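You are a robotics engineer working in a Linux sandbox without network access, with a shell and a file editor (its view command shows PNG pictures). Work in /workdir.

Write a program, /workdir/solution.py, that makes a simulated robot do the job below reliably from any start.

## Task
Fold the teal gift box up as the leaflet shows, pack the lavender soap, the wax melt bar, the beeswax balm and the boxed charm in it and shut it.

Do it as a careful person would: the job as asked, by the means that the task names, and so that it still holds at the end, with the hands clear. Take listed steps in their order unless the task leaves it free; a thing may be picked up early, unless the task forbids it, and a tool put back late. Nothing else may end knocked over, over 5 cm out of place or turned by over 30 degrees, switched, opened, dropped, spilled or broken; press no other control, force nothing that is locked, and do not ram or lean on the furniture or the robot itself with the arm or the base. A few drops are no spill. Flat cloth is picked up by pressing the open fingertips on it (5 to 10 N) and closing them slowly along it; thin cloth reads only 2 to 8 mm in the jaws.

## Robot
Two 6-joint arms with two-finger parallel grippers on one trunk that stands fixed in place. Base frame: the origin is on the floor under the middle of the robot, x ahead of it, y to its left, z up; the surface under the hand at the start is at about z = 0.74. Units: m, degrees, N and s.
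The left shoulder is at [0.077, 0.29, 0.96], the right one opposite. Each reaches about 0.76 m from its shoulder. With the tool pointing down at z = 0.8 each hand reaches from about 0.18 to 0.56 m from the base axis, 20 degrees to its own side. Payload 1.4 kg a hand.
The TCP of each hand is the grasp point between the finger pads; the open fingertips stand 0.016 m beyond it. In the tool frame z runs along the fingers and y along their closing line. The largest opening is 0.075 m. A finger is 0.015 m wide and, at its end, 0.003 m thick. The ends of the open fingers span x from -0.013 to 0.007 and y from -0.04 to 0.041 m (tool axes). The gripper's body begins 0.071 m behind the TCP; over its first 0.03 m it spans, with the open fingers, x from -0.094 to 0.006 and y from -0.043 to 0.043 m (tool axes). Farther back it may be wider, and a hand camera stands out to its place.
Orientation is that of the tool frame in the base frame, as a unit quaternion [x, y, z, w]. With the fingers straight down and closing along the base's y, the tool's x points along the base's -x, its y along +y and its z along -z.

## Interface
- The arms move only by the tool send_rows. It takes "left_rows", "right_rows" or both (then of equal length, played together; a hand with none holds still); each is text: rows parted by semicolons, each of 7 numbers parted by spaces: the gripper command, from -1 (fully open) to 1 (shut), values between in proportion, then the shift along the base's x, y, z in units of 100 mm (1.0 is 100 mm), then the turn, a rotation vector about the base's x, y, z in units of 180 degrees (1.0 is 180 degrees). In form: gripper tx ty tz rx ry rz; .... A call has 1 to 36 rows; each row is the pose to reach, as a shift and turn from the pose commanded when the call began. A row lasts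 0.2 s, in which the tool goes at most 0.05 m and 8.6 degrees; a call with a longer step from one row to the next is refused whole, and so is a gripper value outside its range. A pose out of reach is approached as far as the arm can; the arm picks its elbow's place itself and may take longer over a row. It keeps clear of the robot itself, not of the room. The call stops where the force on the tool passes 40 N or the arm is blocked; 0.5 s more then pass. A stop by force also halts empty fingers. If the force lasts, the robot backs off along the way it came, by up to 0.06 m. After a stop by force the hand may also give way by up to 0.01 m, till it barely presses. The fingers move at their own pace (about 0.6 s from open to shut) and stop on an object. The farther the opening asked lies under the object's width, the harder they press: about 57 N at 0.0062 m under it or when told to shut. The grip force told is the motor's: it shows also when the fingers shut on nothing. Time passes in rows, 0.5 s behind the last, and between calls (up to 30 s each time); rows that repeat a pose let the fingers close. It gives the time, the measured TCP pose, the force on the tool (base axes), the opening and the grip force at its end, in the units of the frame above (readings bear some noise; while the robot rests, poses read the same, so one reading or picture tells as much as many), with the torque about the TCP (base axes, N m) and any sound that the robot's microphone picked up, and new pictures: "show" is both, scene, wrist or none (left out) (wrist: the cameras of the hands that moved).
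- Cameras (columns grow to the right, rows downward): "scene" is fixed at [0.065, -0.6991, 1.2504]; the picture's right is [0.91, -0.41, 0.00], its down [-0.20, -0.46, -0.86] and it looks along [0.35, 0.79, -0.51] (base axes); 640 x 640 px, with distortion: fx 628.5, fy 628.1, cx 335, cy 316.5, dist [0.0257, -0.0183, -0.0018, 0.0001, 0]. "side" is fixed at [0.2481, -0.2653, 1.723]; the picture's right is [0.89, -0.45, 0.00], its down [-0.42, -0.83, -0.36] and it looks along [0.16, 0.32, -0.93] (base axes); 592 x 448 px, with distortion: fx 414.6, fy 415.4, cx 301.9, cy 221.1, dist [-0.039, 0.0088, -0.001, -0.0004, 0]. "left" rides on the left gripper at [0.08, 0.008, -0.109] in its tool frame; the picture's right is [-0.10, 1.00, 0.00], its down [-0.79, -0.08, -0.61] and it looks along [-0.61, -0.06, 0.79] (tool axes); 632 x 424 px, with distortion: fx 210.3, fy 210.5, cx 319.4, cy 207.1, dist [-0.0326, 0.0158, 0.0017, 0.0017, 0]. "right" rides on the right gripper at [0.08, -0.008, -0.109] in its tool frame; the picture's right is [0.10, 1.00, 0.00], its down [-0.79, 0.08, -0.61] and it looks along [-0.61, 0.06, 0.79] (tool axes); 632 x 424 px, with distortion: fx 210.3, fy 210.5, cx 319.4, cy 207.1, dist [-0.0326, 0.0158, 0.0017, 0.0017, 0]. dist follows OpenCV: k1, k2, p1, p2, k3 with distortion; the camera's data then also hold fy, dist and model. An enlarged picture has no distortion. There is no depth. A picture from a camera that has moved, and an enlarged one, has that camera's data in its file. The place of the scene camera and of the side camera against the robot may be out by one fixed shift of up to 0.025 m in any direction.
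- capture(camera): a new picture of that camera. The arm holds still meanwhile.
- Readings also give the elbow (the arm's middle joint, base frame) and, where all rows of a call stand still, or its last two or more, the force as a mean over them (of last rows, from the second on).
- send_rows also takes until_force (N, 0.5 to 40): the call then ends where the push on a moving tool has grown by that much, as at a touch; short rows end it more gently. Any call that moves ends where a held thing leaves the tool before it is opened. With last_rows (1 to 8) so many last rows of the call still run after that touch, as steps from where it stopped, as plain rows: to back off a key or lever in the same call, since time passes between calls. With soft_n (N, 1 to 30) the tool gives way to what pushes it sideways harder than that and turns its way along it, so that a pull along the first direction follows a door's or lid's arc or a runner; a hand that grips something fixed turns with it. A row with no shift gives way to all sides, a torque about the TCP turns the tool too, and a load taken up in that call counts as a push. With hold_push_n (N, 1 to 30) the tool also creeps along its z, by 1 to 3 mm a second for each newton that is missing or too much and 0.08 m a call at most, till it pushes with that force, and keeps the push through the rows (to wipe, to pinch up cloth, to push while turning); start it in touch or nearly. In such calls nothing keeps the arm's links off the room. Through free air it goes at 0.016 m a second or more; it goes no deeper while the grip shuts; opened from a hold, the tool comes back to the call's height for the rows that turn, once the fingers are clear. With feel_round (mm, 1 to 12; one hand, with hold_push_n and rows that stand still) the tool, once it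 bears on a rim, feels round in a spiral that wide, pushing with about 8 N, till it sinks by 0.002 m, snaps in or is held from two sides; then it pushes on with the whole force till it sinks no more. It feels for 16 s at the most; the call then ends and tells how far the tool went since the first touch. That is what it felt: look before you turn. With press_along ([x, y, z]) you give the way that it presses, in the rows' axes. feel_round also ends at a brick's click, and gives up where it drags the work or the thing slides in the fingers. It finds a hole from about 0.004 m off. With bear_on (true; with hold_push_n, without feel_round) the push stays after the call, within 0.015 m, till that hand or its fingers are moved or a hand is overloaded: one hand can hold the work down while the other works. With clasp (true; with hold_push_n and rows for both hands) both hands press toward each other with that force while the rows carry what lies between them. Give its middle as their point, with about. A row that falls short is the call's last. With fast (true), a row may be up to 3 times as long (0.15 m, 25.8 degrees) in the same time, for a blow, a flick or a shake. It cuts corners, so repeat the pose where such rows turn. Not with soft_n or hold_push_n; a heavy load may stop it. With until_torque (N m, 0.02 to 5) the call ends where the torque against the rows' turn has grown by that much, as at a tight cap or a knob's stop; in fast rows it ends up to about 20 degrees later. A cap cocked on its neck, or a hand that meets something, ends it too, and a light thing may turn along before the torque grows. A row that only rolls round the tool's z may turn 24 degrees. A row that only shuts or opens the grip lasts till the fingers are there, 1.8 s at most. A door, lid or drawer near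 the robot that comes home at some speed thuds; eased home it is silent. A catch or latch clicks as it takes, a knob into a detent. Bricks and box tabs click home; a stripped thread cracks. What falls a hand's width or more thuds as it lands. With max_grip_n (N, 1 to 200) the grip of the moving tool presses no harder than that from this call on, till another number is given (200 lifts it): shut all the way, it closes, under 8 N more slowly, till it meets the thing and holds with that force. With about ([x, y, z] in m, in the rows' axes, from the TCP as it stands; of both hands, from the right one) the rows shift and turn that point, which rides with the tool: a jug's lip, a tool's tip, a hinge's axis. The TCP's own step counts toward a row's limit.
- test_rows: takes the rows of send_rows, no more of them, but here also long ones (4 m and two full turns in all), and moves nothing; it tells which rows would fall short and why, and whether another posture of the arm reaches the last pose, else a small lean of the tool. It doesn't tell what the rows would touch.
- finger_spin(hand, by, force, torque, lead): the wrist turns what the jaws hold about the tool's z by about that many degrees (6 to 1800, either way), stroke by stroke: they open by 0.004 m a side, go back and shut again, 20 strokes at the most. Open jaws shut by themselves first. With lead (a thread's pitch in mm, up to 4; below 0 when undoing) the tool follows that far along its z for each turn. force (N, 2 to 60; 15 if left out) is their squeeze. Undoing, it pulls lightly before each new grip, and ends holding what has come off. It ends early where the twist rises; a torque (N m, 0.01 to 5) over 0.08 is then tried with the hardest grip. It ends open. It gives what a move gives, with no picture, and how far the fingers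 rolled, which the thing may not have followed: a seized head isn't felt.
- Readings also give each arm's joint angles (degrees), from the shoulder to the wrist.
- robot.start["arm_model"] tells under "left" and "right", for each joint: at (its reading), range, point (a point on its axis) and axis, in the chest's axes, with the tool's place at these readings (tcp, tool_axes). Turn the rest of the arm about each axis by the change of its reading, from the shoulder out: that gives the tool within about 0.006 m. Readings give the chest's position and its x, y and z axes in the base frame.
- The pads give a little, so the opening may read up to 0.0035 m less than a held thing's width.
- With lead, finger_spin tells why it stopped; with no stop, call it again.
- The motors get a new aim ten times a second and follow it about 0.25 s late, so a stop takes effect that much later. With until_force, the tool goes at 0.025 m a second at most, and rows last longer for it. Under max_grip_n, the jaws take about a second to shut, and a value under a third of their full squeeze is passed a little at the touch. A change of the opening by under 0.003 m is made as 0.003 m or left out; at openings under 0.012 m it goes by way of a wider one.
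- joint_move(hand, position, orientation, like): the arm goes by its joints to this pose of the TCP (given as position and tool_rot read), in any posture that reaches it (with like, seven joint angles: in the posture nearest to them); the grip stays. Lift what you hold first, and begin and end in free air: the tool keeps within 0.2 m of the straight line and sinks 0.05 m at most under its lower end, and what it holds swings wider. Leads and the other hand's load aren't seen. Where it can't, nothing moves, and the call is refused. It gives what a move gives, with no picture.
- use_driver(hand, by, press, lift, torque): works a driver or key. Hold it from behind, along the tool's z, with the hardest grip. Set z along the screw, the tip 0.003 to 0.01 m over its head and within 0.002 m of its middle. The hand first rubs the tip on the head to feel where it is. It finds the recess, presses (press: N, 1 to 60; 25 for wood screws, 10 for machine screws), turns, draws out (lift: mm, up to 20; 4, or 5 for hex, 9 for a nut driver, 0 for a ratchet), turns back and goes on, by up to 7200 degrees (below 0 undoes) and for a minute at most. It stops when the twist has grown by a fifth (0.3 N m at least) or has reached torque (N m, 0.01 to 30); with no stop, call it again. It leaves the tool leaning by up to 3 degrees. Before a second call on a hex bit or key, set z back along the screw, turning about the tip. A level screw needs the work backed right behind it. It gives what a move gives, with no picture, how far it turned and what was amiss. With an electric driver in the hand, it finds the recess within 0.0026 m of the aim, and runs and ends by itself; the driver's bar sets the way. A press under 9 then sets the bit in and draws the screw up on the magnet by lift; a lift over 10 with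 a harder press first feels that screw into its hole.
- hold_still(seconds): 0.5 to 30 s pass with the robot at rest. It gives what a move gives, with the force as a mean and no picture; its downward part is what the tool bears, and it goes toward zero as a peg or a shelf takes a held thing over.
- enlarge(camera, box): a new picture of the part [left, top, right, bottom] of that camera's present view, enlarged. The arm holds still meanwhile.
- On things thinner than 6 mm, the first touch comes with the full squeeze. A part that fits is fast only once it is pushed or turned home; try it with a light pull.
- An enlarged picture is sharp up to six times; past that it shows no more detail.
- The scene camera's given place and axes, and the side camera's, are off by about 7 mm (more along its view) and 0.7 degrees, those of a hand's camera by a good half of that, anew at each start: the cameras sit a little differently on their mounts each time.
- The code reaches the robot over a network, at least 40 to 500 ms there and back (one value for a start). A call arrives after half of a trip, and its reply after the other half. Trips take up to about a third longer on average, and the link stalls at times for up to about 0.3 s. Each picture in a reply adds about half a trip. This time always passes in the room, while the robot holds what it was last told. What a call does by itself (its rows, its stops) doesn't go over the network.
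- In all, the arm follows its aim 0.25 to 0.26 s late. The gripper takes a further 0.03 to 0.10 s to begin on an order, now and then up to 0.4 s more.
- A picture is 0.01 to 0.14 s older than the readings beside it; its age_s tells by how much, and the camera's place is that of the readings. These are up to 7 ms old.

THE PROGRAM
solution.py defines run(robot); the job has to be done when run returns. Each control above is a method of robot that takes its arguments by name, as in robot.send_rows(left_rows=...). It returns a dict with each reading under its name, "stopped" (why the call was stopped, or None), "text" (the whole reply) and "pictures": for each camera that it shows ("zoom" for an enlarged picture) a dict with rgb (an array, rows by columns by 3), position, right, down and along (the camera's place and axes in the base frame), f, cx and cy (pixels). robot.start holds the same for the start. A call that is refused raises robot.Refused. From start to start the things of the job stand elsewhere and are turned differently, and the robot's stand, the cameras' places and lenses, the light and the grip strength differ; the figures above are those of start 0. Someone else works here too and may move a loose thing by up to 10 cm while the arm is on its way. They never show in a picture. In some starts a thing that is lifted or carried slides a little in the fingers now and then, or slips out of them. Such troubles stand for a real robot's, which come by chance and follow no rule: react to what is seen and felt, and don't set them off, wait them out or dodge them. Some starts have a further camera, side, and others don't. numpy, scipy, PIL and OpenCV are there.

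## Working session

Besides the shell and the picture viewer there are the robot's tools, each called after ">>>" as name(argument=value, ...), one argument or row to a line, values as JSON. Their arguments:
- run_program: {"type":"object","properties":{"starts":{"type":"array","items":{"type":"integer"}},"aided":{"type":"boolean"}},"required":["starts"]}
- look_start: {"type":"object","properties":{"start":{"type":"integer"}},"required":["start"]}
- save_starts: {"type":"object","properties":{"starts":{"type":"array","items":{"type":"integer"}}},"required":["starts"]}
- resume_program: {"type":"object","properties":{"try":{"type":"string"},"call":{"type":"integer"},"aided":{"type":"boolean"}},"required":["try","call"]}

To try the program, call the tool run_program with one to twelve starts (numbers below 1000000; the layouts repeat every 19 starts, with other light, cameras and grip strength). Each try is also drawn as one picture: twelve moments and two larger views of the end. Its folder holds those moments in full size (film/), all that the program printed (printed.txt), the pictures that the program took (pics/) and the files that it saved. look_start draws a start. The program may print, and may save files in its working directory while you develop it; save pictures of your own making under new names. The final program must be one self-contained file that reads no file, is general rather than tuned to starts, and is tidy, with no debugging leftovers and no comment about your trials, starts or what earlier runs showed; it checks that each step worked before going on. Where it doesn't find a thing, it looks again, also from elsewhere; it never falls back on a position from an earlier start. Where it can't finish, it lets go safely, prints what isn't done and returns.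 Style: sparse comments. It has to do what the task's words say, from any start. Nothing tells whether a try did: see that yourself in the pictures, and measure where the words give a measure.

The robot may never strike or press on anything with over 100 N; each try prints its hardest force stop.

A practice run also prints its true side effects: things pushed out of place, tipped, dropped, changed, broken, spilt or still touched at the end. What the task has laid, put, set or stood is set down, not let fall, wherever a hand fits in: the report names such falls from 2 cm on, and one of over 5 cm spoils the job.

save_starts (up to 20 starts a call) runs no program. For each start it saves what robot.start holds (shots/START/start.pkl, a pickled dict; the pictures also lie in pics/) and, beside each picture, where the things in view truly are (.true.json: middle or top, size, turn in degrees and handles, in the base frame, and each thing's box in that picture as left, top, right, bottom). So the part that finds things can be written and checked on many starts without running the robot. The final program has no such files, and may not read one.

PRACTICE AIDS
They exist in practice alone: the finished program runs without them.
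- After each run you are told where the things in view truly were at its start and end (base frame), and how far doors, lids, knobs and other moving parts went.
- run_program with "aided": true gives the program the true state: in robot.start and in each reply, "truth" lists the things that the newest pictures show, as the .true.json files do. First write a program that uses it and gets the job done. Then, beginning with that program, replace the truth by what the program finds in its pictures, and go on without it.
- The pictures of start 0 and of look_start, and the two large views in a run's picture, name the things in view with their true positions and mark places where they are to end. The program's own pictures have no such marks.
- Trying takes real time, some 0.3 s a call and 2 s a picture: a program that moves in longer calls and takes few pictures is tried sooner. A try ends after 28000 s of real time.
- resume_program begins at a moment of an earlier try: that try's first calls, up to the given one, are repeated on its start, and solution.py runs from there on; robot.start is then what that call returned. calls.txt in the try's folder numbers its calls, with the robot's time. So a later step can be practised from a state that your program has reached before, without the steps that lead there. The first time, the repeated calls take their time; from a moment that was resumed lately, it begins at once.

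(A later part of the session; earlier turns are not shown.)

>>> run_program(
  starts=[25,32,34,23,26,27,28,30,33,36],
  aided=true,
)

```text
start 25: the program ran to its end; ended at 1083 s after 572 calls; force stops 0; side effects: none; picture: runs/076_start25/film.png
truly, at the start (base frame, m): teal gift box middle [0.386, -0.015, 0.741], turned -100.0 degrees; lavender soap middle [0.34, 0.211, 0.749], turned -44.0 degrees; teal gift box inside top [0.388, -0.015, 0.743], turned -100.0 degrees; wax melt bar middle [0.445, 0.23, 0.748], turned -3.0 degrees; beeswax balm middle [0.358, -0.214, 0.749], turned -13.0 degrees; boxed charm middle [0.567, -0.224, 0.748], turned -34.0 degrees; teal gift box left front ear middle [0.305, 0.115, 0.741], turned to -0.0 degrees (shut 90.0, open 0.0)
truly, at the end (base frame, m): teal gift box middle [0.384, 0.019, 0.741], turned -178.0 degrees; teal gift box inside top [0.384, 0.018, 0.743], turned -178.0 degrees; beeswax balm middle [0.422, -0.01, 0.752], turned -13.0 degrees; boxed charm middle [0.347, 0.047, 0.751], turned 2.0 degrees; teal gift box wall top middle [0.382, 0.093, 0.787], turned to 80.0 degrees (shut 90.0, open 0.0); teal gift box right front ear middle [0.319, 0.091, 0.764], turned to 89.6 degrees (shut 90.0, open 0.0); teal gift box front wall middle [0.382, 0.096, 0.764], turned to 89.5 degrees (shut 90.0, open 0.0); teal gift box inner wall middle [0.382, 0.089, 0.766], turned to 99.3 degrees (shut 90.0, open 0.0); teal gift box lid flap middle [0.382, 0.085, 0.769], turned to 86.6 degrees (shut 90.0, open 0.0); teal gift box right back ear middle [0.32, -0.056, 0.764], turned to 89.4 degrees (shut 90.0, open 0.0); teal gift box back wall middle [0.386, -0.058, 0.764], turned to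 87.2 degrees (shut 90.0, open 0.0); teal gift box lid middle [0.384, 0.012, 0.787], turned to 92.5 degrees (shut 90.0, open 0.0); teal gift box left back ear middle [0.452, -0.052, 0.764], turned to 89.4 degrees (shut 90.0, open 0.0); teal gift box right lid wing middle [0.3, 0.013, 0.77], turned to 99.6 degrees (shut 90.0, open 0.0); teal gift box right side middle [0.292, 0.017, 0.764], turned to 90.2 degrees (shut 90.0, open 0.0); teal gift box left side middle [0.475, 0.022, 0.764], turned to 90.2 degrees (shut 90.0, open 0.0)
truly, parts that move: teal gift box left front ear turns from 90 (shut) to 0 (open) degrees: -0 at the start, -75 to 139.3 on the way, 89.6 at the end; teal gift box left side turns from 90 (shut) to 0 (open) degrees: 0 at the start, 0 to 159.6 on the way, 90.2 at the end; teal gift box front wall turns from 90 (shut) to 0 (open) degrees: -0 at the start, -0 to 90.6 on the way, 89.5 at the end; teal gift box wall top turns from 90 (shut) to 0 (open) degrees: -0 at the start, -0.1 to 96.8 on the way, 80 at the end; teal gift box inner wall turns from 90 (shut) to 0 (open) degrees: -0 at the start, -0.1 to 110.5 on the way, 99.3 at the end; teal gift box left back ear turns from 90 (shut) to 0 (open) degrees: 0 at the start, -75 to 155.7 on the way, 89.4 at the end; teal gift box back wall turns from 90 (shut) to 0 (open) degrees: -0 at the start, -0.8 to 90.6 on the way, 87.2 at the end; teal gift box right front ear turns from 90 (shut) to 0 (open) degrees: -0 at the start, -75.3 to 135.3 on the way, 89.6 at the end

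start 32: the program ran to its end; ended at 1140 s after 590 calls; force stops 0; side effects: none; picture: runs/076_start32/film.png
truly, at the start (base frame, m): teal gift box middle [0.313, -0.028, 0.741], turned -66.0 degrees; lavender soap middle [0.403, 0.256, 0.749], turned -150.0 degrees; teal gift box inside top [0.315, -0.027, 0.743], turned -66.0 degrees; wax melt bar middle [0.209, 0.185, 0.748], turned -75.0 degrees; beeswax balm middle [0.231, -0.285, 0.749], turned 94.0 degrees; boxed charm middle [0.389, -0.203, 0.748], turned 86.0 degrees; teal gift box right side middle [0.36, -0.132, 0.741], turned to 0.0 degrees (shut 90.0, open 0.0); teal gift box right front ear middle [0.268, -0.174, 0.741], turned to -0.0 degrees (shut 90.0, open 0.0); teal gift box front wall middle [0.223, -0.069, 0.741], turned to -0.0 degrees (shut 90.0, open 0.0); teal gift box left back ear middle [0.356, 0.117, 0.741], turned to 0.0 degrees (shut 90.0, open 0.0); teal gift box wall top middle [0.199, -0.08, 0.741], turned to -0.0 degrees (shut 90.0, open 0.0); teal gift box left side middle [0.266, 0.076, 0.741], turned to 0.0 degrees (shut 90.0, open 0.0); teal gift box inner wall middle [0.176, -0.09, 0.741], turned to 0.0 degrees (shut 90.0, open 0.0); teal gift box right back ear middle [0.45, -0.091, 0.741], turned to 0.0 degrees (shut 90.0, open 0.0); teal gift box left lid wing middle [0.448, 0.148, 0.741], turned to 0.0 degrees (shut 90.0, open 0.0); teal gift box back wall middle [0.403, 0.013, 0.741], turned to -0.0 degrees (shut 90.0, open 0.0)
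truly, at the end (base frame, m): teal gift box middle [0.386, 0.021, 0.741], turned 178.0 degrees; teal gift box inside top [0.386, 0.019, 0.743], turned 178.0 degrees; boxed charm middle [0.343, 0.05, 0.751], turned 0.0 degrees; teal gift box wall top middle [0.388, 0.094, 0.787], turned to 80.4 degrees (shut 90.0, open 0.0); teal gift box front wall middle [0.388, 0.097, 0.764], turned to 89.4 degrees (shut 90.0, open 0.0); teal gift box inner wall middle [0.388, 0.09, 0.766], turned to 98.6 degrees (shut 90.0, open 0.0); teal gift box lid flap middle [0.388, 0.086, 0.768], turned to 86.7 degrees (shut 90.0, open 0.0); teal gift box back wall middle [0.384, -0.057, 0.764], turned to 87.2 degrees (shut 90.0, open 0.0); teal gift box right back ear middle [0.318, -0.051, 0.764], turned to 89.4 degrees (shut 90.0, open 0.0); teal gift box lid middle [0.386, 0.014, 0.786], turned to 92.8 degrees (shut 90.0, open 0.0); teal gift box right side middle [0.295, 0.023, 0.764], turned to 90.0 degrees (shut 90.0, open 0.0); teal gift box right lid wing middle [0.302, 0.019, 0.769], turned to 99.5 degrees (shut 90.0, open 0.0); teal gift box left lid wing middle [0.47, 0.014, 0.769], turned to 99.4 degrees (shut 90.0, open 0.0); teal gift box left side middle [0.478, 0.018, 0.764], turned to 90.0 degrees (shut 90.0, open 0.0)
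truly, parts that move: teal gift box right side turns from 90 (shut) to 0 (open) degrees: 0 at the start, 0 to 159.8 on the way, 90 at the end; teal gift box right front ear turns from 90 (shut) to 0 (open) degrees: -0 at the start, -75.6 to 139.4 on the way, 89.6 at the end; teal gift box front wall turns from 90 (shut) to 0 (open) degrees: -0 at the start, -0 to 90.8 on the way, 89.4 at the end; teal gift box left back ear turns from 90 (shut) to 0 (open) degrees: 0 at the start, -71.2 to 167.4 on the way, 89.4 at the end; teal gift box wall top turns from 90 (shut) to 0 (open) degrees: -0 at the start, -0 to 97.4 on the way, 80.4 at the end; teal gift box left side turns from 90 (shut) to 0 (open) degrees: 0 at the start, 0 to 158.4 on the way, 90 at the end; teal gift box inner wall turns from 90 (shut) to 0 (open) degrees: 0 at the start, 0 to 109.9 on the way, 98.6 at the end; teal gift box right back ear turns from 90 (shut) to 0 (open) degrees: 0 at the start, -75.6 to 159.5 on the way, 89.4 at the end

start 34: the program ran to its end; ended at 1123 s after 558 calls; force stops 0; side effects: none; picture: runs/076_start34/film.png
truly, at the start (base frame, m): teal gift box middle [0.397, 0.058, 0.741], turned -101.0 degrees; lavender soap middle [0.335, 0.296, 0.749], turned 76.0 degrees; teal gift box inside top [0.399, 0.058, 0.743], turned -101.0 degrees; wax melt bar middle [0.584, 0.235, 0.748], turned -92.0 degrees; beeswax balm middle [0.302, -0.153, 0.749], turned -6.0 degrees; boxed charm middle [0.344, -0.28, 0.748], turned -56.0 degrees; teal gift box left front ear middle [0.318, 0.19, 0.741], turned to 0.0 degrees (shut 90.0, open 0.0); teal gift box right front ear middle [0.276, -0.034, 0.741], turned to 0.0 degrees (shut 90.0,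 open 0.0); teal gift box wall top middle [0.274, 0.082, 0.741], turned to 0.0 degrees (shut 90.0, open 0.0); teal gift box inner wall middle [0.249, 0.087, 0.741], turned to 0.0 degrees (shut 90.0, open 0.0); teal gift box front wall middle [0.299, 0.077, 0.741], turned to 0.0 degrees (shut 90.0, open 0.0); teal gift box left side middle [0.418, 0.171, 0.741], turned to -0.0 degrees (shut 90.0, open 0.0); teal gift box right side middle [0.376, -0.054, 0.741], turned to -0.0 degrees (shut 90.0, open 0.0); teal gift box right back ear middle [0.472, -0.072, 0.741], turned to 0.0 degrees (shut 90.0, open 0.0); teal gift box left back ear middle [0.515, 0.152, 0.741], turned to 0.0 degrees (shut 90.0, open 0.0); teal gift box back wall middle [0.495, 0.04, 0.741], turned to 0.0 degrees (shut 90.0, open 0.0)
truly, at the end (base frame, m): teal gift box middle [0.379, 0.017, 0.741], turned 178.0 degrees; teal gift box inside top [0.379, 0.015, 0.743], turned 178.0 degrees; boxed charm middle [0.344, 0.051, 0.759], turned 0.0 degrees; teal gift box wall top middle [0.383, 0.09, 0.787], turned to 84.7 degrees (shut 90.0, open 0.0); teal gift box right front ear middle [0.32, 0.093, 0.764], turned to 89.6 degrees (shut 90.0, open 0.0); teal gift box front wall middle [0.383, 0.094, 0.764], turned to 89.4 degrees (shut 90.0, open 0.0); teal gift box inner wall middle [0.382, 0.087, 0.765], turned to 95.1 degrees (shut 90.0, open 0.0); teal gift box lid flap middle [0.382, 0.082, 0.769], turned to 86.2 degrees (shut 90.0, open 0.0); teal gift box back wall middle [0.376, -0.061, 0.764], turned to 87.2 degrees (shut 90.0, open 0.0); teal gift box right back ear middle [0.31, -0.054, 0.764], turned to 89.4 degrees (shut 90.0, open 0.0); teal gift box lid middle [0.379, 0.01, 0.787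], turned to 92.6 degrees (shut 90.0, open 0.0); teal gift box right side middle [0.288, 0.021, 0.764], turned to 90.2 degrees (shut 90.0, open 0.0); teal gift box right lid wing middle [0.295, 0.016, 0.77], turned to 99.6 degrees (shut 90.0, open 0.0); teal gift box left side middle [0.471, 0.013, 0.764], turned to 90.2 degrees (shut 90.0, open 0.0)
truly, parts that move: teal gift box left front ear turns from 90 (shut) to 0 (open) degrees: 0 at the start, -76 to 138 on the way, 89.6 at the end; teal gift box right front ear turns from 90 (shut) to 0 (open) degrees: 0 at the start, -73.6 to 140.1 on the way, 89.6 at the end; teal gift box wall top turns from 90 (shut) to 0 (open) degrees: 0 at the start, 0 to 97.6 on the way, 84.7 at the end; teal gift box inner wall turns from 90 (shut) to 0 (open) degrees: 0 at the start, 0 to 104.9 on the way, 95.1 at the end; teal gift box front wall turns from 90 (shut) to 0 (open) degrees: 0 at the start, 0 to 90.6 on the way, 89.4 at the end; teal gift box left side turns from 90 (shut) to 0 (open) degrees: -0 at the start, -0 to 159.9 on the way, 90.2 at the end; teal gift box right side turns from 90 (shut) to 0 (open) degrees: -0 at the start, -0 to 159.2 on the way, 90.2 at the end; teal gift box right back ear turns from 90 (shut) to 0 (open) degrees: 0 at the start, -73.5 to 154.6 on the way, 89.4 at the end

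start 23: the program ran to its end; ended at 1078 s after 567 calls; force stops 0; side effects: none; picture: runs/076_start23/film.png
truly, at the start (base frame, m): teal gift box middle [0.482, 0.142, 0.741], turned -80.0 degrees; lavender soap middle [0.374, 0.319, 0.749], turned -54.0 degrees; teal gift box inside top [0.483, 0.142, 0.743], turned -80.0 degrees; wax melt bar middle [0.449, 0.444, 0.748], turned 8.0 degrees; beeswax balm middle [0.573, -0.12, 0.749], turned -119.0 degrees; boxed charm middle [0.439, -0.072, 0.748], turned 48.0 degrees; teal gift box left front ear middle [0.362, 0.236, 0.741], turned to -0.0 degrees (shut 90.0, open 0.0); teal gift box inner wall middle [0.333, 0.116, 0.741], turned to 0.0 degrees (shut 90.0, open 0.0); teal gift box wall top middle [0.358, 0.12, 0.741], turned to -0.0 degrees (shut 90.0, open 0.0); teal gift box front wall middle [0.384, 0.124, 0.741], turned to -0.0 degrees (shut 90.0, open 0.0); teal gift box left side middle [0.462, 0.254, 0.741], turned to 0.0 degrees (shut 90.0, open 0.0); teal gift box right front ear middle [0.401, 0.012, 0.741], turned to -0.0 degrees (shut 90.0, open 0.0); teal gift box left back ear middle [0.559, 0.271, 0.741], turned to 0.0 degrees (shut 90.0, open 0.0); teal gift box back wall middle [0.579, 0.159, 0.741], turned to -0.0 degrees (shut 90.0, open 0.0); teal gift box right side middle [0.501, 0.029, 0.741], turned to 0.0 degrees (shut 90.0, open 0.0); teal gift box right back ear middle [0.599, 0.047, 0.741], turned to 0.0 degrees (shut 90.0, open 0.0)
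truly, at the end (base frame, m): teal gift box middle [0.384, 0.019, 0.741], turned 179.0 degrees; teal gift box inside top [0.384, 0.017, 0.743], turned 179.0 degrees; beeswax balm middle [0.424, -0.008, 0.752], turned -121.0 degrees; boxed charm middle [0.34, 0.048, 0.751], turned 2.0 degrees; teal gift box wall top middle [0.385, 0.092, 0.787], turned to 81.5 degrees (shut 90.0, open 0.0); teal gift box right front ear middle [0.322, 0.093, 0.764], turned to 89.6 degrees (shut 90.0, open 0.0); teal gift box front wall middle [0.385, 0.096, 0.764], turned to 89.4 degrees (shut 90.0, open 0.0); teal gift box inner wall middle [0.385, 0.088, 0.765], turned to 97.5 degrees (shut 90.0, open 0.0); teal gift box lid flap middle [0.385, 0.084, 0.768], turned to 86.8 degrees (shut 90.0, open 0.0); teal gift box right back ear middle [0.317, -0.054, 0.764], turned to 89.4 degrees (shut 90.0, open 0.0); teal gift box back wall middle [0.383, -0.059, 0.764], turned to 87.2 degrees (shut 90.0, open 0.0); teal gift box lid middle [0.384, 0.012, 0.787], turned to 92.7 degrees (shut 90.0, open 0.0); teal gift box right side middle [0.292, 0.02, 0.764], turned to 90.1 degrees (shut 90.0, open 0.0); teal gift box right lid wing middle [0.3, 0.016, 0.77], turned to 99.4 degrees (shut 90.0, open 0.0); teal gift box left side middle [0.475, 0.017, 0.764], turned to 90.1 degrees (shut 90.0, open 0.0)
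truly, parts that move: teal gift box left front ear turns from 90 (shut) to 0 (open) degrees: -0 at the start, -75.1 to 140.5 on the way, 89.6 at the end; teal gift box inner wall turns from 90 (shut) to 0 (open) degrees: 0 at the start, -0.1 to 105.5 on the way, 97.5 at the end; teal gift box wall top turns from 90 (shut) to 0 (open) degrees: -0 at the start, -0.2 to 96.7 on the way, 81.5 at the end; teal gift box front wall turns from 90 (shut) to 0 (open) degrees: -0 at the start, -0.2 to 90.6 on the way, 89.4 at the end; teal gift box left side turns from 90 (shut) to 0 (open) degrees: 0 at the start, 0 to 159.6 on the way, 90.1 at the end; teal gift box right front ear turns from 90 (shut) to 0 (open) degrees: -0 at the start, -71.7 to 142 on the way, 89.6 at the end; teal gift box left back ear turns from 90 (shut) to 0 (open) degrees: 0 at the start, -75 to 152 on the way, 89.4 at the end; teal gift box back wall turns from 90 (shut) to 0 (open) degrees: -0 at the start, -0.9 to 90.6 on the way, 87.2 at the end

start 26: the program ran to its end; ended at 1482 s after 661 calls; force stops 1, the hardest at 40 N; side effects: none; picture: runs/076_start26/film.png
truly, at the start (base frame, m): teal gift box middle [0.457, 0.132, 0.741], turned -113.0 degrees; lavender soap middle [0.707, 0.303, 0.749], turned 79.0 degrees; teal gift box inside top [0.459, 0.132, 0.743], turned -113.0 degrees; wax melt bar middle [0.43, 0.363, 0.748], turned 57.0 degrees; beeswax balm middle [0.419, -0.232, 0.749], turned 100.0 degrees; boxed charm middle [0.402, -0.069, 0.748], turned -81.0 degrees; teal gift box right front ear middle [0.319, 0.067, 0.741], turned to -0.0 degrees (shut 90.0, open 0.0); teal gift box inner wall middle [0.318, 0.191, 0.741], turned to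 0.0 degrees (shut 90.0, open 0.0); teal gift box wall top middle [0.342, 0.181, 0.741], turned to -0.0 degrees (shut 90.0, open 0.0); teal gift box left front ear middle [0.408, 0.277, 0.741], turned to -0.0 degrees (shut 90.0, open 0.0); teal gift box front wall middle [0.366, 0.171, 0.741], turned to -0.0 degrees (shut 90.0, open 0.0); teal gift box right side middle [0.413, 0.027, 0.741], turned to 0.0 degrees (shut 90.0, open 0.0); teal gift box left side middle [0.502, 0.238, 0.741], turned to 0.0 degrees (shut 90.0, open 0.0); teal gift box right back ear middle [0.504, -0.011, 0.741], turned to 0.0 degrees (shut 90.0, open 0.0); teal gift box back wall middle [0.549, 0.094, 0.741], turned to -0.0 degrees (shut 90.0, open 0.0); teal gift box left back ear middle [0.592, 0.199, 0.741], turned to 0.0 degrees (shut 90.0, open 0.0)
truly, at the end (base frame, m): teal gift box middle [0.386, 0.022, 0.741], turned 179.0 degrees; teal gift box inside top [0.386, 0.02, 0.743], turned 179.0 degrees; beeswax balm middle [0.426, -0.006, 0.752], turned 104.0 degrees; boxed charm middle [0.346, 0.053, 0.751], turned -1.0 degrees; teal gift box wall top middle [0.387, 0.095, 0.787], turned to 80.7 degrees (shut 90.0, open 0.0); teal gift box front wall middle [0.387, 0.099, 0.764], turned to 89.4 degrees (shut 90.0, open 0.0); teal gift box inner wall middle [0.387, 0.092, 0.765], turned to 98.3 degrees (shut 90.0, open 0.0); teal gift box lid flap middle [0.387, 0.087, 0.769], turned to 86.8 degrees (shut 90.0, open 0.0); teal gift box back wall middle [0.385, -0.056, 0.764], turned to 87.2 degrees (shut 90.0, open 0.0); teal gift box right back ear middle [0.32, -0.051, 0.763], turned to 89.5 degrees (shut 90.0, open 0.0); teal gift box lid middle [0.386, 0.015, 0.787], turned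 to 92.6 degrees (shut 90.0, open 0.0); teal gift box right side middle [0.295, 0.023, 0.764], turned to 91.7 degrees (shut 90.0, open 0.0); teal gift box right lid wing middle [0.302, 0.019, 0.77], turned to 100.1 degrees (shut 90.0, open 0.0); teal gift box left side middle [0.477, 0.021, 0.764], turned to 90.0 degrees (shut 90.0, open 0.0)
truly, parts that move: teal gift box right front ear turns from 90 (shut) to 0 (open) degrees: -0 at the start, -74.6 to 143.9 on the way, 89.6 at the end; teal gift box inner wall turns from 90 (shut) to 0 (open) degrees: 0 at the start, -0.1 to 105.8 on the way, 98.3 at the end; teal gift box wall top turns from 90 (shut) to 0 (open) degrees: -0 at the start, -0.1 to 97.9 on the way, 80.7 at the end; teal gift box left front ear turns from 90 (shut) to 0 (open) degrees: -0 at the start, -74 to 139.3 on the way, 89.6 at the end; teal gift box front wall turns from 90 (shut) to 0 (open) degrees: -0 at the start, -0.1 to 90.6 on the way, 89.4 at the end; teal gift box right side turns from 90 (shut) to 0 (open) degrees: 0 at the start, 0 to 159.5 on the way, 91.7 at the end; teal gift box left side turns from 90 (shut) to 0 (open) degrees: 0 at the start, 0 to 159.3 on the way, 90 at the end; teal gift box right back ear turns from 90 (shut) to 0 (open) degrees: 0 at the start, -74.6 to 153.1 on the way, 89.5 at the end

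start 27: the program ran to its end; ended at 1131 s after 566 calls; force stops 0; side effects: none; picture: runs/076_start27/film.png
truly, at the start (base frame, m): teal gift box middle [0.431, 0.062, 0.741], turned -120.0 degrees; lavender soap middle [0.514, 0.23, 0.749], turned 2.0 degrees; teal gift box inside top [0.433, 0.061, 0.743], turned -120.0 degrees; wax melt bar middle [0.505, 0.354, 0.748], turned 85.0 degrees; beeswax balm middle [0.339, -0.151, 0.749], turned -134.0 degrees; boxed charm middle [0.564, -0.248, 0.748], turned -47.0 degrees; teal gift box right front ear middle [0.287, 0.013, 0.741], turned to -0.0 degrees (shut 90.0, open 0.0); teal gift box right side middle [0.375, -0.037, 0.741], turned to 0.0 degrees (shut 90.0, open 0.0); teal gift box left front ear middle [0.399, 0.211, 0.741], turned to -0.0 degrees (shut 90.0, open 0.0); teal gift box inner wall middle [0.3, 0.136, 0.741], turned to 0.0 degrees (shut 90.0, open 0.0); teal gift box wall top middle [0.322, 0.124, 0.741], turned to -0.0 degrees (shut 90.0, open 0.0); teal gift box front wall middle [0.345, 0.111, 0.741], turned to -0.0 degrees (shut 90.0, open 0.0); teal gift box left side middle [0.488, 0.161, 0.741], turned to 0.0 degrees (shut 90.0, open 0.0); teal gift box right back ear middle [0.461, -0.086, 0.741], turned to 0.0 degrees (shut 90.0, open 0.0); teal gift box back wall middle [0.518, 0.013, 0.741], turned to -0.0 degrees (shut 90.0, open 0.0); teal gift box left back ear middle [0.573, 0.112, 0.741], turned to 0.0 degrees (shut 90.0, open 0.0)
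truly, at the end (base frame, m): teal gift box middle [0.384, 0.018, 0.741], turned -180.0 degrees; teal gift box inside top [0.384, 0.016, 0.743], turned -180.0 degrees; beeswax balm middle [0.422, -0.008, 0.752], turned -133.0 degrees; boxed charm middle [0.348, 0.05, 0.751], turned 4.0 degrees; teal gift box wall top middle [0.384, 0.091, 0.787], turned to 80.8 degrees (shut 90.0, open 0.0); teal gift box front wall middle [0.384, 0.095, 0.764], turned to 89.4 degrees (shut 90.0, open 0.0); teal gift box inner wall middle [0.384, 0.088, 0.765], turned to 98.2 degrees (shut 90.0, open 0.0); teal gift box lid flap middle [0.384, 0.083, 0.768], turned to 86.8 degrees (shut 90.0, open 0.0); teal gift box right back ear middle [0.319, -0.056, 0.764], turned to 89.4 degrees (shut 90.0, open 0.0); teal gift box back wall middle [0.385, -0.06, 0.764], turned to 87.2 degrees (shut 90.0, open 0.0); teal gift box lid middle [0.384, 0.011, 0.786], turned to 92.7 degrees (shut 90.0, open 0.0); teal gift box right side middle [0.293, 0.017, 0.764], turned to 90.5 degrees (shut 90.0, open 0.0); teal gift box right lid wing middle [0.3, 0.013, 0.77], turned to 101.0 degrees (shut 90.0, open 0.0); teal gift box left side middle [0.476, 0.018, 0.764], turned to 90.2 degrees (shut 90.0, open 0.0)
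truly, parts that move: teal gift box right front ear turns from 90 (shut) to 0 (open) degrees: -0 at the start, -74.4 to 136.4 on the way, 89.6 at the end; teal gift box right side turns from 90 (shut) to 0 (open) degrees: 0 at the start, 0 to 159.4 on the way, 90.5 at the end; teal gift box left front ear turns from 90 (shut) to 0 (open) degrees: -0 at the start, -74.3 to 141.3 on the way, 89.6 at the end; teal gift box inner wall turns from 90 (shut) to 0 (open) degrees: 0 at the start, 0 to 100.6 on the way, 98.2 at the end; teal gift box wall top turns from 90 (shut) to 0 (open) degrees: -0 at the start, -0 to 96.9 on the way, 80.8 at the end; teal gift box front wall turns from 90 (shut) to 0 (open) degrees: -0 at the start, -0 to 90.6 on the way, 89.4 at the end; teal gift box left side turns from 90 (shut) to 0 (open) degrees: 0 at the start, 0 to 159.4 on the way, 90.2 at the end; teal gift box right back ear turns from 90 (shut) to 0 (open) degrees: 0 at the start, -74.3 to 154.8 on the way, 89.4 at the end

start 28: the program ran to its end; ended at 1163 s after 596 calls; force stops 0; side effects: none; picture: runs/076_start28/film.png
truly, at the start (base frame, m): teal gift box middle [0.475, 0.052, 0.741], turned 114.0 degrees; lavender soap middle [0.36, 0.277, 0.749], turned -22.0 degrees; teal gift box inside top [0.473, 0.052, 0.743], turned 114.0 degrees; wax melt bar middle [0.355, 0.432, 0.748], turned -111.0 degrees; beeswax balm middle [0.566, -0.187, 0.749], turned -43.0 degrees; boxed charm middle [0.474, -0.262, 0.748], turned 74.0 degrees; teal gift box left lid wing middle [0.339, -0.123, 0.741], turned to 0.0 degrees (shut 90.0, open 0.0); teal gift box lid middle [0.299, -0.027, 0.741], turned to -0.0 degrees (shut 90.0, open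 0.0); teal gift box left back ear middle [0.432, -0.092, 0.741], turned to 0.0 degrees (shut 90.0, open 0.0); teal gift box lid flap middle [0.217, -0.063, 0.741], turned to -0.0 degrees (shut 90.0, open 0.0); teal gift box back wall middle [0.384, 0.012, 0.741], turned to -0.0 degrees (shut 90.0, open 0.0); teal gift box right lid wing middle [0.253, 0.067, 0.741], turned to 0.0 degrees (shut 90.0, open 0.0); teal gift box right back ear middle [0.338, 0.116, 0.741], turned to 0.0 degrees (shut 90.0, open 0.0); teal gift box left side middle [0.522, -0.052, 0.741], turned to 0.0 degrees (shut 90.0, open 0.0); teal gift box right side middle [0.428, 0.156, 0.741], turned to 0.0 degrees (shut 90.0, open 0.0); teal gift box right front ear middle [0.521, 0.198, 0.741], turned to -0.0 degrees (shut 90.0, open 0.0)
truly, at the end (base frame, m): teal gift box middle [0.385, 0.022, 0.741], turned 179.0 degrees; teal gift box inside top [0.385, 0.02, 0.743], turned 179.0 degrees; beeswax balm middle [0.423, -0.005, 0.752], turned -24.0 degrees; boxed charm middle [0.345, 0.051, 0.751], turned -1.0 degrees; teal gift box wall top middle [0.386, 0.095, 0.787], turned to 81.2 degrees (shut 90.0, open 0.0); teal gift box right front ear middle [0.323, 0.096, 0.764], turned to 89.6 degrees (shut 90.0, open 0.0); teal gift box front wall middle [0.386, 0.099, 0.764], turned to 89.4 degrees (shut 90.0, open 0.0); teal gift box inner wall middle [0.386, 0.092, 0.765], turned to 97.7 degrees (shut 90.0, open 0.0); teal gift box lid flap middle [0.386, 0.087, 0.768], turned to 86.7 degrees (shut 90.0, open 0.0); teal gift box left front ear middle [0.449, 0.095, 0.764], turned to 89.6 degrees (shut 90.0, open 0.0); teal gift box right back ear middle [0.318, -0.051, 0.764], turned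 to 89.3 degrees (shut 90.0, open 0.0); teal gift box back wall middle [0.384, -0.056, 0.764], turned to 87.2 degrees (shut 90.0, open 0.0); teal gift box left back ear middle [0.45, -0.052, 0.764], turned to 89.4 degrees (shut 90.0, open 0.0); teal gift box lid middle [0.385, 0.015, 0.786], turned to 92.8 degrees (shut 90.0, open 0.0); teal gift box right side middle [0.293, 0.023, 0.764], turned to 89.2 degrees (shut 90.0, open 0.0); teal gift box right lid wing middle [0.301, 0.019, 0.769], turned to 99.4 degrees (shut 90.0, open 0.0)
truly, parts that move: teal gift box left lid wing turns from 90 (shut) to 0 (open) degrees: 0 at the start, 0 to 172 on the way, 99.7 at the end; teal gift box lid turns from 90 (shut) to 0 (open) degrees: -0 at the start, -3.5 to 92.8 on the way, 92.8 at the end; teal gift box left back ear turns from 90 (shut) to 0 (open) degrees: 0 at the start, -72.6 to 157.7 on the way, 89.4 at the end; teal gift box lid flap turns from 90 (shut) to 0 (open) degrees: -0 at the start, -0 to 112.2 on the way, 86.7 at the end; teal gift box back wall turns from 90 (shut) to 0 (open) degrees: -0 at the start, -1 to 90.6 on the way, 87.2 at the end; teal gift box right lid wing turns from 90 (shut) to 0 (open) degrees: 0 at the start, 0 to 172 on the way, 99.4 at the end; teal gift box right back ear turns from 90 (shut) to 0 (open) degrees: 0 at the start, -74.7 to 145.7 on the way, 89.3 at the end; teal gift box left side turns from 90 (shut) to 0 (open) degrees: 0 at the start, 0 to 158.9 on the way, 90.1 at the end

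start 30: the program ran to its end; ended at 731 s after 408 calls; force stops 0; side effects: none; picture: runs/076_start30/film.png
truly, at the start (base frame, m): teal gift box middle [0.321, -0.014, 0.741], turned -98.0 degrees; lavender soap middle [0.537, 0.291, 0.749], turned 97.0 degrees; teal gift box inside top [0.323, -0.014, 0.743], turned -98.0 degrees; wax melt bar middle [0.45, 0.259, 0.748], turned 10.0 degrees; beeswax balm middle [0.235, -0.243, 0.749], turned 24.0 degrees; boxed charm middle [0.4, -0.397, 0.748], turned -47.0 degrees; teal gift box right side middle [0.305, -0.127, 0.741], turned to 0.0 degrees (shut 90.0, open 0.0); teal gift box right back ear middle [0.403, -0.141, 0.741], turned to 0.0 degrees (shut 90.0, open 0.0); teal gift box right front ear middle [0.204, -0.113, 0.741], turned to -0.0 degrees (shut 90.0, open 0.0); teal gift box left front ear middle [0.236, 0.113, 0.741], turned to -0.0 degrees (shut 90.0, open 0.0); teal gift box back wall middle [0.419, -0.028, 0.741], turned to -0.0 degrees (shut 90.0, open 0.0); teal gift box left side middle [0.337, 0.099, 0.741], turned to 0.0 degrees (shut 90.0, open 0.0); teal gift box front wall middle [0.223, 0.0, 0.741], turned to -0.0 degrees (shut 90.0, open 0.0); teal gift box wall top middle [0.197, 0.004, 0.741], turned to -0.0 degrees (shut 90.0, open 0.0); teal gift box inner wall middle [0.172, 0.007, 0.741], turned to -0.0 degrees (shut 90.0, open 0.0); teal gift box right lid wing middle [0.5, -0.145, 0.741], turned to 0.0 degrees (shut 90.0, open 0.0)
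truly, at the end (base frame, m): teal gift box middle [0.321, -0.014, 0.741], turned -98.0 degrees; lavender soap middle [0.323, 0.362, 0.749], turned 179.0 degrees; teal gift box inside top [0.323, -0.014, 0.743], turned -98.0 degrees; wax melt bar middle [0.478, 0.315, 0.748], turned 0.0 degrees; beeswax balm middle [0.235, -0.243, 0.749], turned 24.0 degrees; boxed charm middle [0.4, -0.397, 0.748], turned -47.0 degrees; teal gift box right back ear middle [0.403, -0.141, 0.741], turned to 0.0 degrees (shut 90.0, open 0.0); teal gift box right side middle [0.305, -0.127, 0.741], turned to 0.0 degrees (shut 90.0, open 0.0); teal gift box left side middle [0.337, 0.099, 0.741], turned to 0.0 degrees (shut 90.0, open 0.0); teal gift box left front ear middle [0.236, 0.113, 0.741], turned to -0.0 degrees (shut 90.0, open 0.0); teal gift box right front ear middle [0.204, -0.113, 0.741], turned to -0.0 degrees (shut 90.0, open 0.0); teal gift box right lid wing middle [0.5, -0.145, 0.741], turned to 0.0 degrees (shut 90.0, open 0.0); teal gift box left back ear middle [0.435, 0.085, 0.741], turned to 0.0 degrees (shut 90.0, open 0.0); teal gift box back wall middle [0.419, -0.028, 0.741], turned to -0.0 degrees (shut 90.0, open 0.0); teal gift box left lid wing middle [0.53, 0.061, 0.741], turned to 0.0 degrees (shut 90.0, open 0.0); teal gift box front wall middle [0.223, 0.0, 0.741], turned to -0.0 degrees (shut 90.0, open 0.0)
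truly, parts that move: teal gift box right side turns from 90 (shut) to 0 (open) degrees: 0 at the start, 0 to 0 on the way, 0 at the end; teal gift box right back ear turns from 90 (shut) to 0 (open) degrees: 0 at the start, 0 to 0 on the way, 0 at the end; teal gift box right front ear turns from 90 (shut) to 0 (open) degrees: -0 at the start, -0 to -0 on the way, -0 at the end; teal gift box left front ear turns from 90 (shut) to 0 (open) degrees: -0 at the start, -0 to -0 on the way, -0 at the end; teal gift box back wall turns from 90 (shut) to 0 (open) degrees: -0 at the start, -0 to -0 on the way, -0 at the end; teal gift box left side turns from 90 (shut) to 0 (open) degrees: 0 at the start, 0 to 0 on the way, 0 at the end; teal gift box front wall turns from 90 (shut) to 0 (open) degrees: -0 at the start, -0 to -0 on the way, -0 at the end; teal gift box wall top turns from 90 (shut) to 0 (open) degrees: -0 at the start, -0 to -0 on the way, -0 at the end

start 33: the program ran to its end; ended at 1239 s after 599 calls; force stops 1, the hardest at 40 N; side effects: none; picture: runs/076_start33/film.png
truly, at the start (base frame, m): teal gift box middle [0.39, -0.075, 0.741], turned 121.0 degrees; lavender soap middle [0.35, 0.122, 0.749], turned 35.0 degrees; teal gift box inside top [0.388, -0.076, 0.743], turned 121.0 degrees; wax melt bar middle [0.276, 0.219, 0.748], turned 133.0 degrees; beeswax balm middle [0.405, -0.414, 0.749], turned 173.0 degrees; boxed charm middle [0.376, -0.304, 0.748], turned -64.0 degrees; teal gift box left back ear middle [0.363, -0.224, 0.741], turned to 0.0 degrees (shut 90.0, open 0.0); teal gift box left lid wing middle [0.274, -0.265, 0.741], turned to 0.0 degrees (shut 90.0, open 0.0); teal gift box left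 side middle [0.448, -0.174, 0.741], turned to 0.0 degrees (shut 90.0, open 0.0); teal gift box right side middle [0.332, 0.023, 0.741], turned to 0.0 degrees (shut 90.0, open 0.0); teal gift box right back ear middle [0.247, -0.028, 0.741], turned to 0.0 degrees (shut 90.0, open 0.0); teal gift box back wall middle [0.304, -0.126, 0.741], turned to -0.0 degrees (shut 90.0, open 0.0); teal gift box lid middle [0.224, -0.174, 0.741], turned to -0.0 degrees (shut 90.0, open 0.0); teal gift box right front ear middle [0.419, 0.075, 0.741], turned to -0.0 degrees (shut 90.0, open 0.0); teal gift box lid flap middle [0.147, -0.219, 0.741], turned to -0.0 degrees (shut 90.0, open 0.0); teal gift box right lid wing middle [0.168, -0.086, 0.741], turned to 0.0 degrees (shut 90.0, open 0.0)
truly, at the end (base frame, m): teal gift box middle [0.387, 0.024, 0.741], turned 179.0 degrees; teal gift box inside top [0.387, 0.022, 0.743], turned 179.0 degrees; boxed charm middle [0.346, 0.052, 0.751], turned 0.0 degrees; teal gift box wall top middle [0.389, 0.098, 0.787], turned to 80.6 degrees (shut 90.0, open 0.0); teal gift box right front ear middle [0.326, 0.099, 0.764], turned to 89.6 degrees (shut 90.0, open 0.0); teal gift box front wall middle [0.389, 0.101, 0.764], turned to 89.4 degrees (shut 90.0, open 0.0); teal gift box inner wall middle [0.389, 0.094, 0.765], turned to 98.4 degrees (shut 90.0, open 0.0); teal gift box lid flap middle [0.389, 0.089, 0.768], turned to 86.8 degrees (shut 90.0, open 0.0); teal gift box left front ear middle [0.452, 0.096, 0.764], turned to 89.6 degrees (shut 90.0, open 0.0); teal gift box right back ear middle [0.32, -0.048, 0.764], turned to 89.4 degrees (shut 90.0, open 0.0); teal gift box back wall middle [0.385, -0.053, 0.764], turned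 to 87.2 degrees (shut 90.0, open 0.0); teal gift box left back ear middle [0.451, -0.051, 0.764], turned to 89.4 degrees (shut 90.0, open 0.0); teal gift box right side middle [0.296, 0.026, 0.764], turned to 90.3 degrees (shut 90.0, open 0.0); teal gift box right lid wing middle [0.303, 0.022, 0.77], turned to 99.7 degrees (shut 90.0, open 0.0); teal gift box lid middle [0.387, 0.017, 0.786], turned to 92.7 degrees (shut 90.0, open 0.0); teal gift box left side middle [0.479, 0.022, 0.764], turned to 90.3 degrees (shut 90.0, open 0.0)
truly, parts that move: teal gift box left back ear turns from 90 (shut) to 0 (open) degrees: 0 at the start, -76.3 to 162.6 on the way, 89.4 at the end; teal gift box left lid wing turns from 90 (shut) to 0 (open) degrees: 0 at the start, 0 to 171.6 on the way, 100.3 at the end; teal gift box left side turns from 90 (shut) to 0 (open) degrees: 0 at the start, 0 to 160 on the way, 90.3 at the end; teal gift box right side turns from 90 (shut) to 0 (open) degrees: 0 at the start, 0 to 159.4 on the way, 90.3 at the end; teal gift box right back ear turns from 90 (shut) to 0 (open) degrees: 0 at the start, -74.4 to 153.6 on the way, 89.4 at the end; teal gift box back wall turns from 90 (shut) to 0 (open) degrees: -0 at the start, -1.1 to 90.6 on the way, 87.2 at the end; teal gift box lid turns from 90 (shut) to 0 (open) degrees: -0 at the start, -2.8 to 92.7 on the way, 92.7 at the end; teal gift box right front ear turns from 90 (shut) to 0 (open) degrees: -0 at the start, -74.5 to 142.1 on the way, 89.6 at the end

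start 36: the program ran to its end; ended at 1091 s after 573 calls; force stops 1, the hardest at 40 N; side effects: none; picture: runs/076_start36/film.png
truly, at the start (base frame, m): teal gift box middle [0.385, -0.099, 0.741], turned -98.0 degrees; lavender soap middle [0.408, 0.215, 0.749], turned 133.0 degrees; teal gift box inside top [0.386, -0.099, 0.743], turned -98.0 degrees; wax melt bar middle [0.526, 0.164, 0.748], turned -101.0 degrees; beeswax balm middle [0.377, -0.405, 0.749], turned 98.0 degrees; boxed charm middle [0.496, -0.374, 0.748], turned 131.0 degrees; teal gift box left front ear middle [0.3, 0.028, 0.741], turned to -0.0 degrees (shut 90.0, open 0.0); teal gift box left side middle [0.401, 0.014, 0.741], turned to 0.0 degrees (shut 90.0, open 0.0); teal gift box inner wall middle [0.235, -0.077, 0.741], turned to 0.0 degrees (shut 90.0, open 0.0); teal gift box wall top middle [0.261, -0.081, 0.741], turned to -0.0 degrees (shut 90.0, open 0.0); teal gift box front wall middle [0.286, -0.085, 0.741], turned to -0.0 degrees (shut 90.0, open 0.0); teal gift box left back ear middle [0.498, 0.0, 0.741], turned to 0.0 degrees (shut 90.0, open 0.0); teal gift box right front ear middle [0.268, -0.197, 0.741], turned to -0.0 degrees (shut 90.0, open 0.0); teal gift box back wall middle [0.483, -0.113, 0.741], turned to -0.0 degrees (shut 90.0, open 0.0); teal gift box right side middle [0.368, -0.212, 0.741], turned to 0.0 degrees (shut 90.0, open 0.0); teal gift box left lid wing middle [0.593, -0.024, 0.741], turned to 0.0 degrees (shut 90.0, open 0.0)
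truly, at the end (base frame, m): teal gift box middle [0.383, 0.019, 0.741], turned 179.0 degrees; teal gift box inside top [0.383, 0.018, 0.743], turned 179.0 degrees; teal gift box wall top middle [0.384, 0.093, 0.787], turned to 81.7 degrees (shut 90.0, open 0.0); teal gift box right front ear middle [0.321, 0.094, 0.764], turned to 89.6 degrees (shut 90.0, open 0.0); teal gift box front wall middle [0.384, 0.096, 0.764], turned to 89.4 degrees (shut 90.0, open 0.0); teal gift box inner wall middle [0.384, 0.089, 0.765], turned to 97.3 degrees (shut 90.0, open 0.0); teal gift box lid flap middle [0.384, 0.084, 0.768], turned to 86.7 degrees (shut 90.0, open 0.0); teal gift box back wall middle [0.381, -0.058, 0.764], turned to 87.2 degrees (shut 90.0, open 0.0); teal gift box right back ear middle [0.315, -0.053, 0.764], turned to 89.4 degrees (shut 90.0, open 0.0); teal gift box left back ear middle [0.447, -0.056, 0.764], turned to 89.4 degrees (shut 90.0, open 0.0); teal gift box lid middle [0.382, 0.012, 0.786], turned to 92.9 degrees (shut 90.0, open 0.0); teal gift box right side middle [0.291, 0.021, 0.764], turned to 90.2 degrees (shut 90.0, open 0.0); teal gift box right lid wing middle [0.298, 0.017, 0.769], turned to 99.3 degrees (shut 90.0, open 0.0); teal gift box left lid wing middle [0.466, 0.013, 0.77], turned to 100.3 degrees (shut 90.0, open 0.0); teal gift box left side middle [0.474, 0.017, 0.764], turned to 90.2 degrees (shut 90.0, open 0.0)
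truly, parts that move: teal gift box left front ear turns from 90 (shut) to 0 (open) degrees: -0 at the start, -73.7 to 142.1 on the way, 89.6 at the end; teal gift box left side turns from 90 (shut) to 0 (open) degrees: 0 at the start, 0 to 159.2 on the way, 90.2 at the end; teal gift box inner wall turns from 90 (shut) to 0 (open) degrees: 0 at the start, 0 to 108.2 on the way, 97.3 at the end; teal gift box wall top turns from 90 (shut) to 0 (open) degrees: -0 at the start, -0 to 97.4 on the way, 81.7 at the end; teal gift box front wall turns from 90 (shut) to 0 (open) degrees: -0 at the start, -0 to 90.6 on the way, 89.4 at the end; teal gift box left back ear turns from 90 (shut) to 0 (open) degrees: 0 at the start, -73.6 to 150.9 on the way, 89.4 at the end; teal gift box right front ear turns from 90 (shut) to 0 (open) degrees: -0 at the start, -74.5 to 140.1 on the way, 89.6 at the end; teal gift box back wall turns from 90 (shut) to 0 (open) degrees: -0 at the start, -0.8 to 90.6 on the way, 87.2 at the end
```

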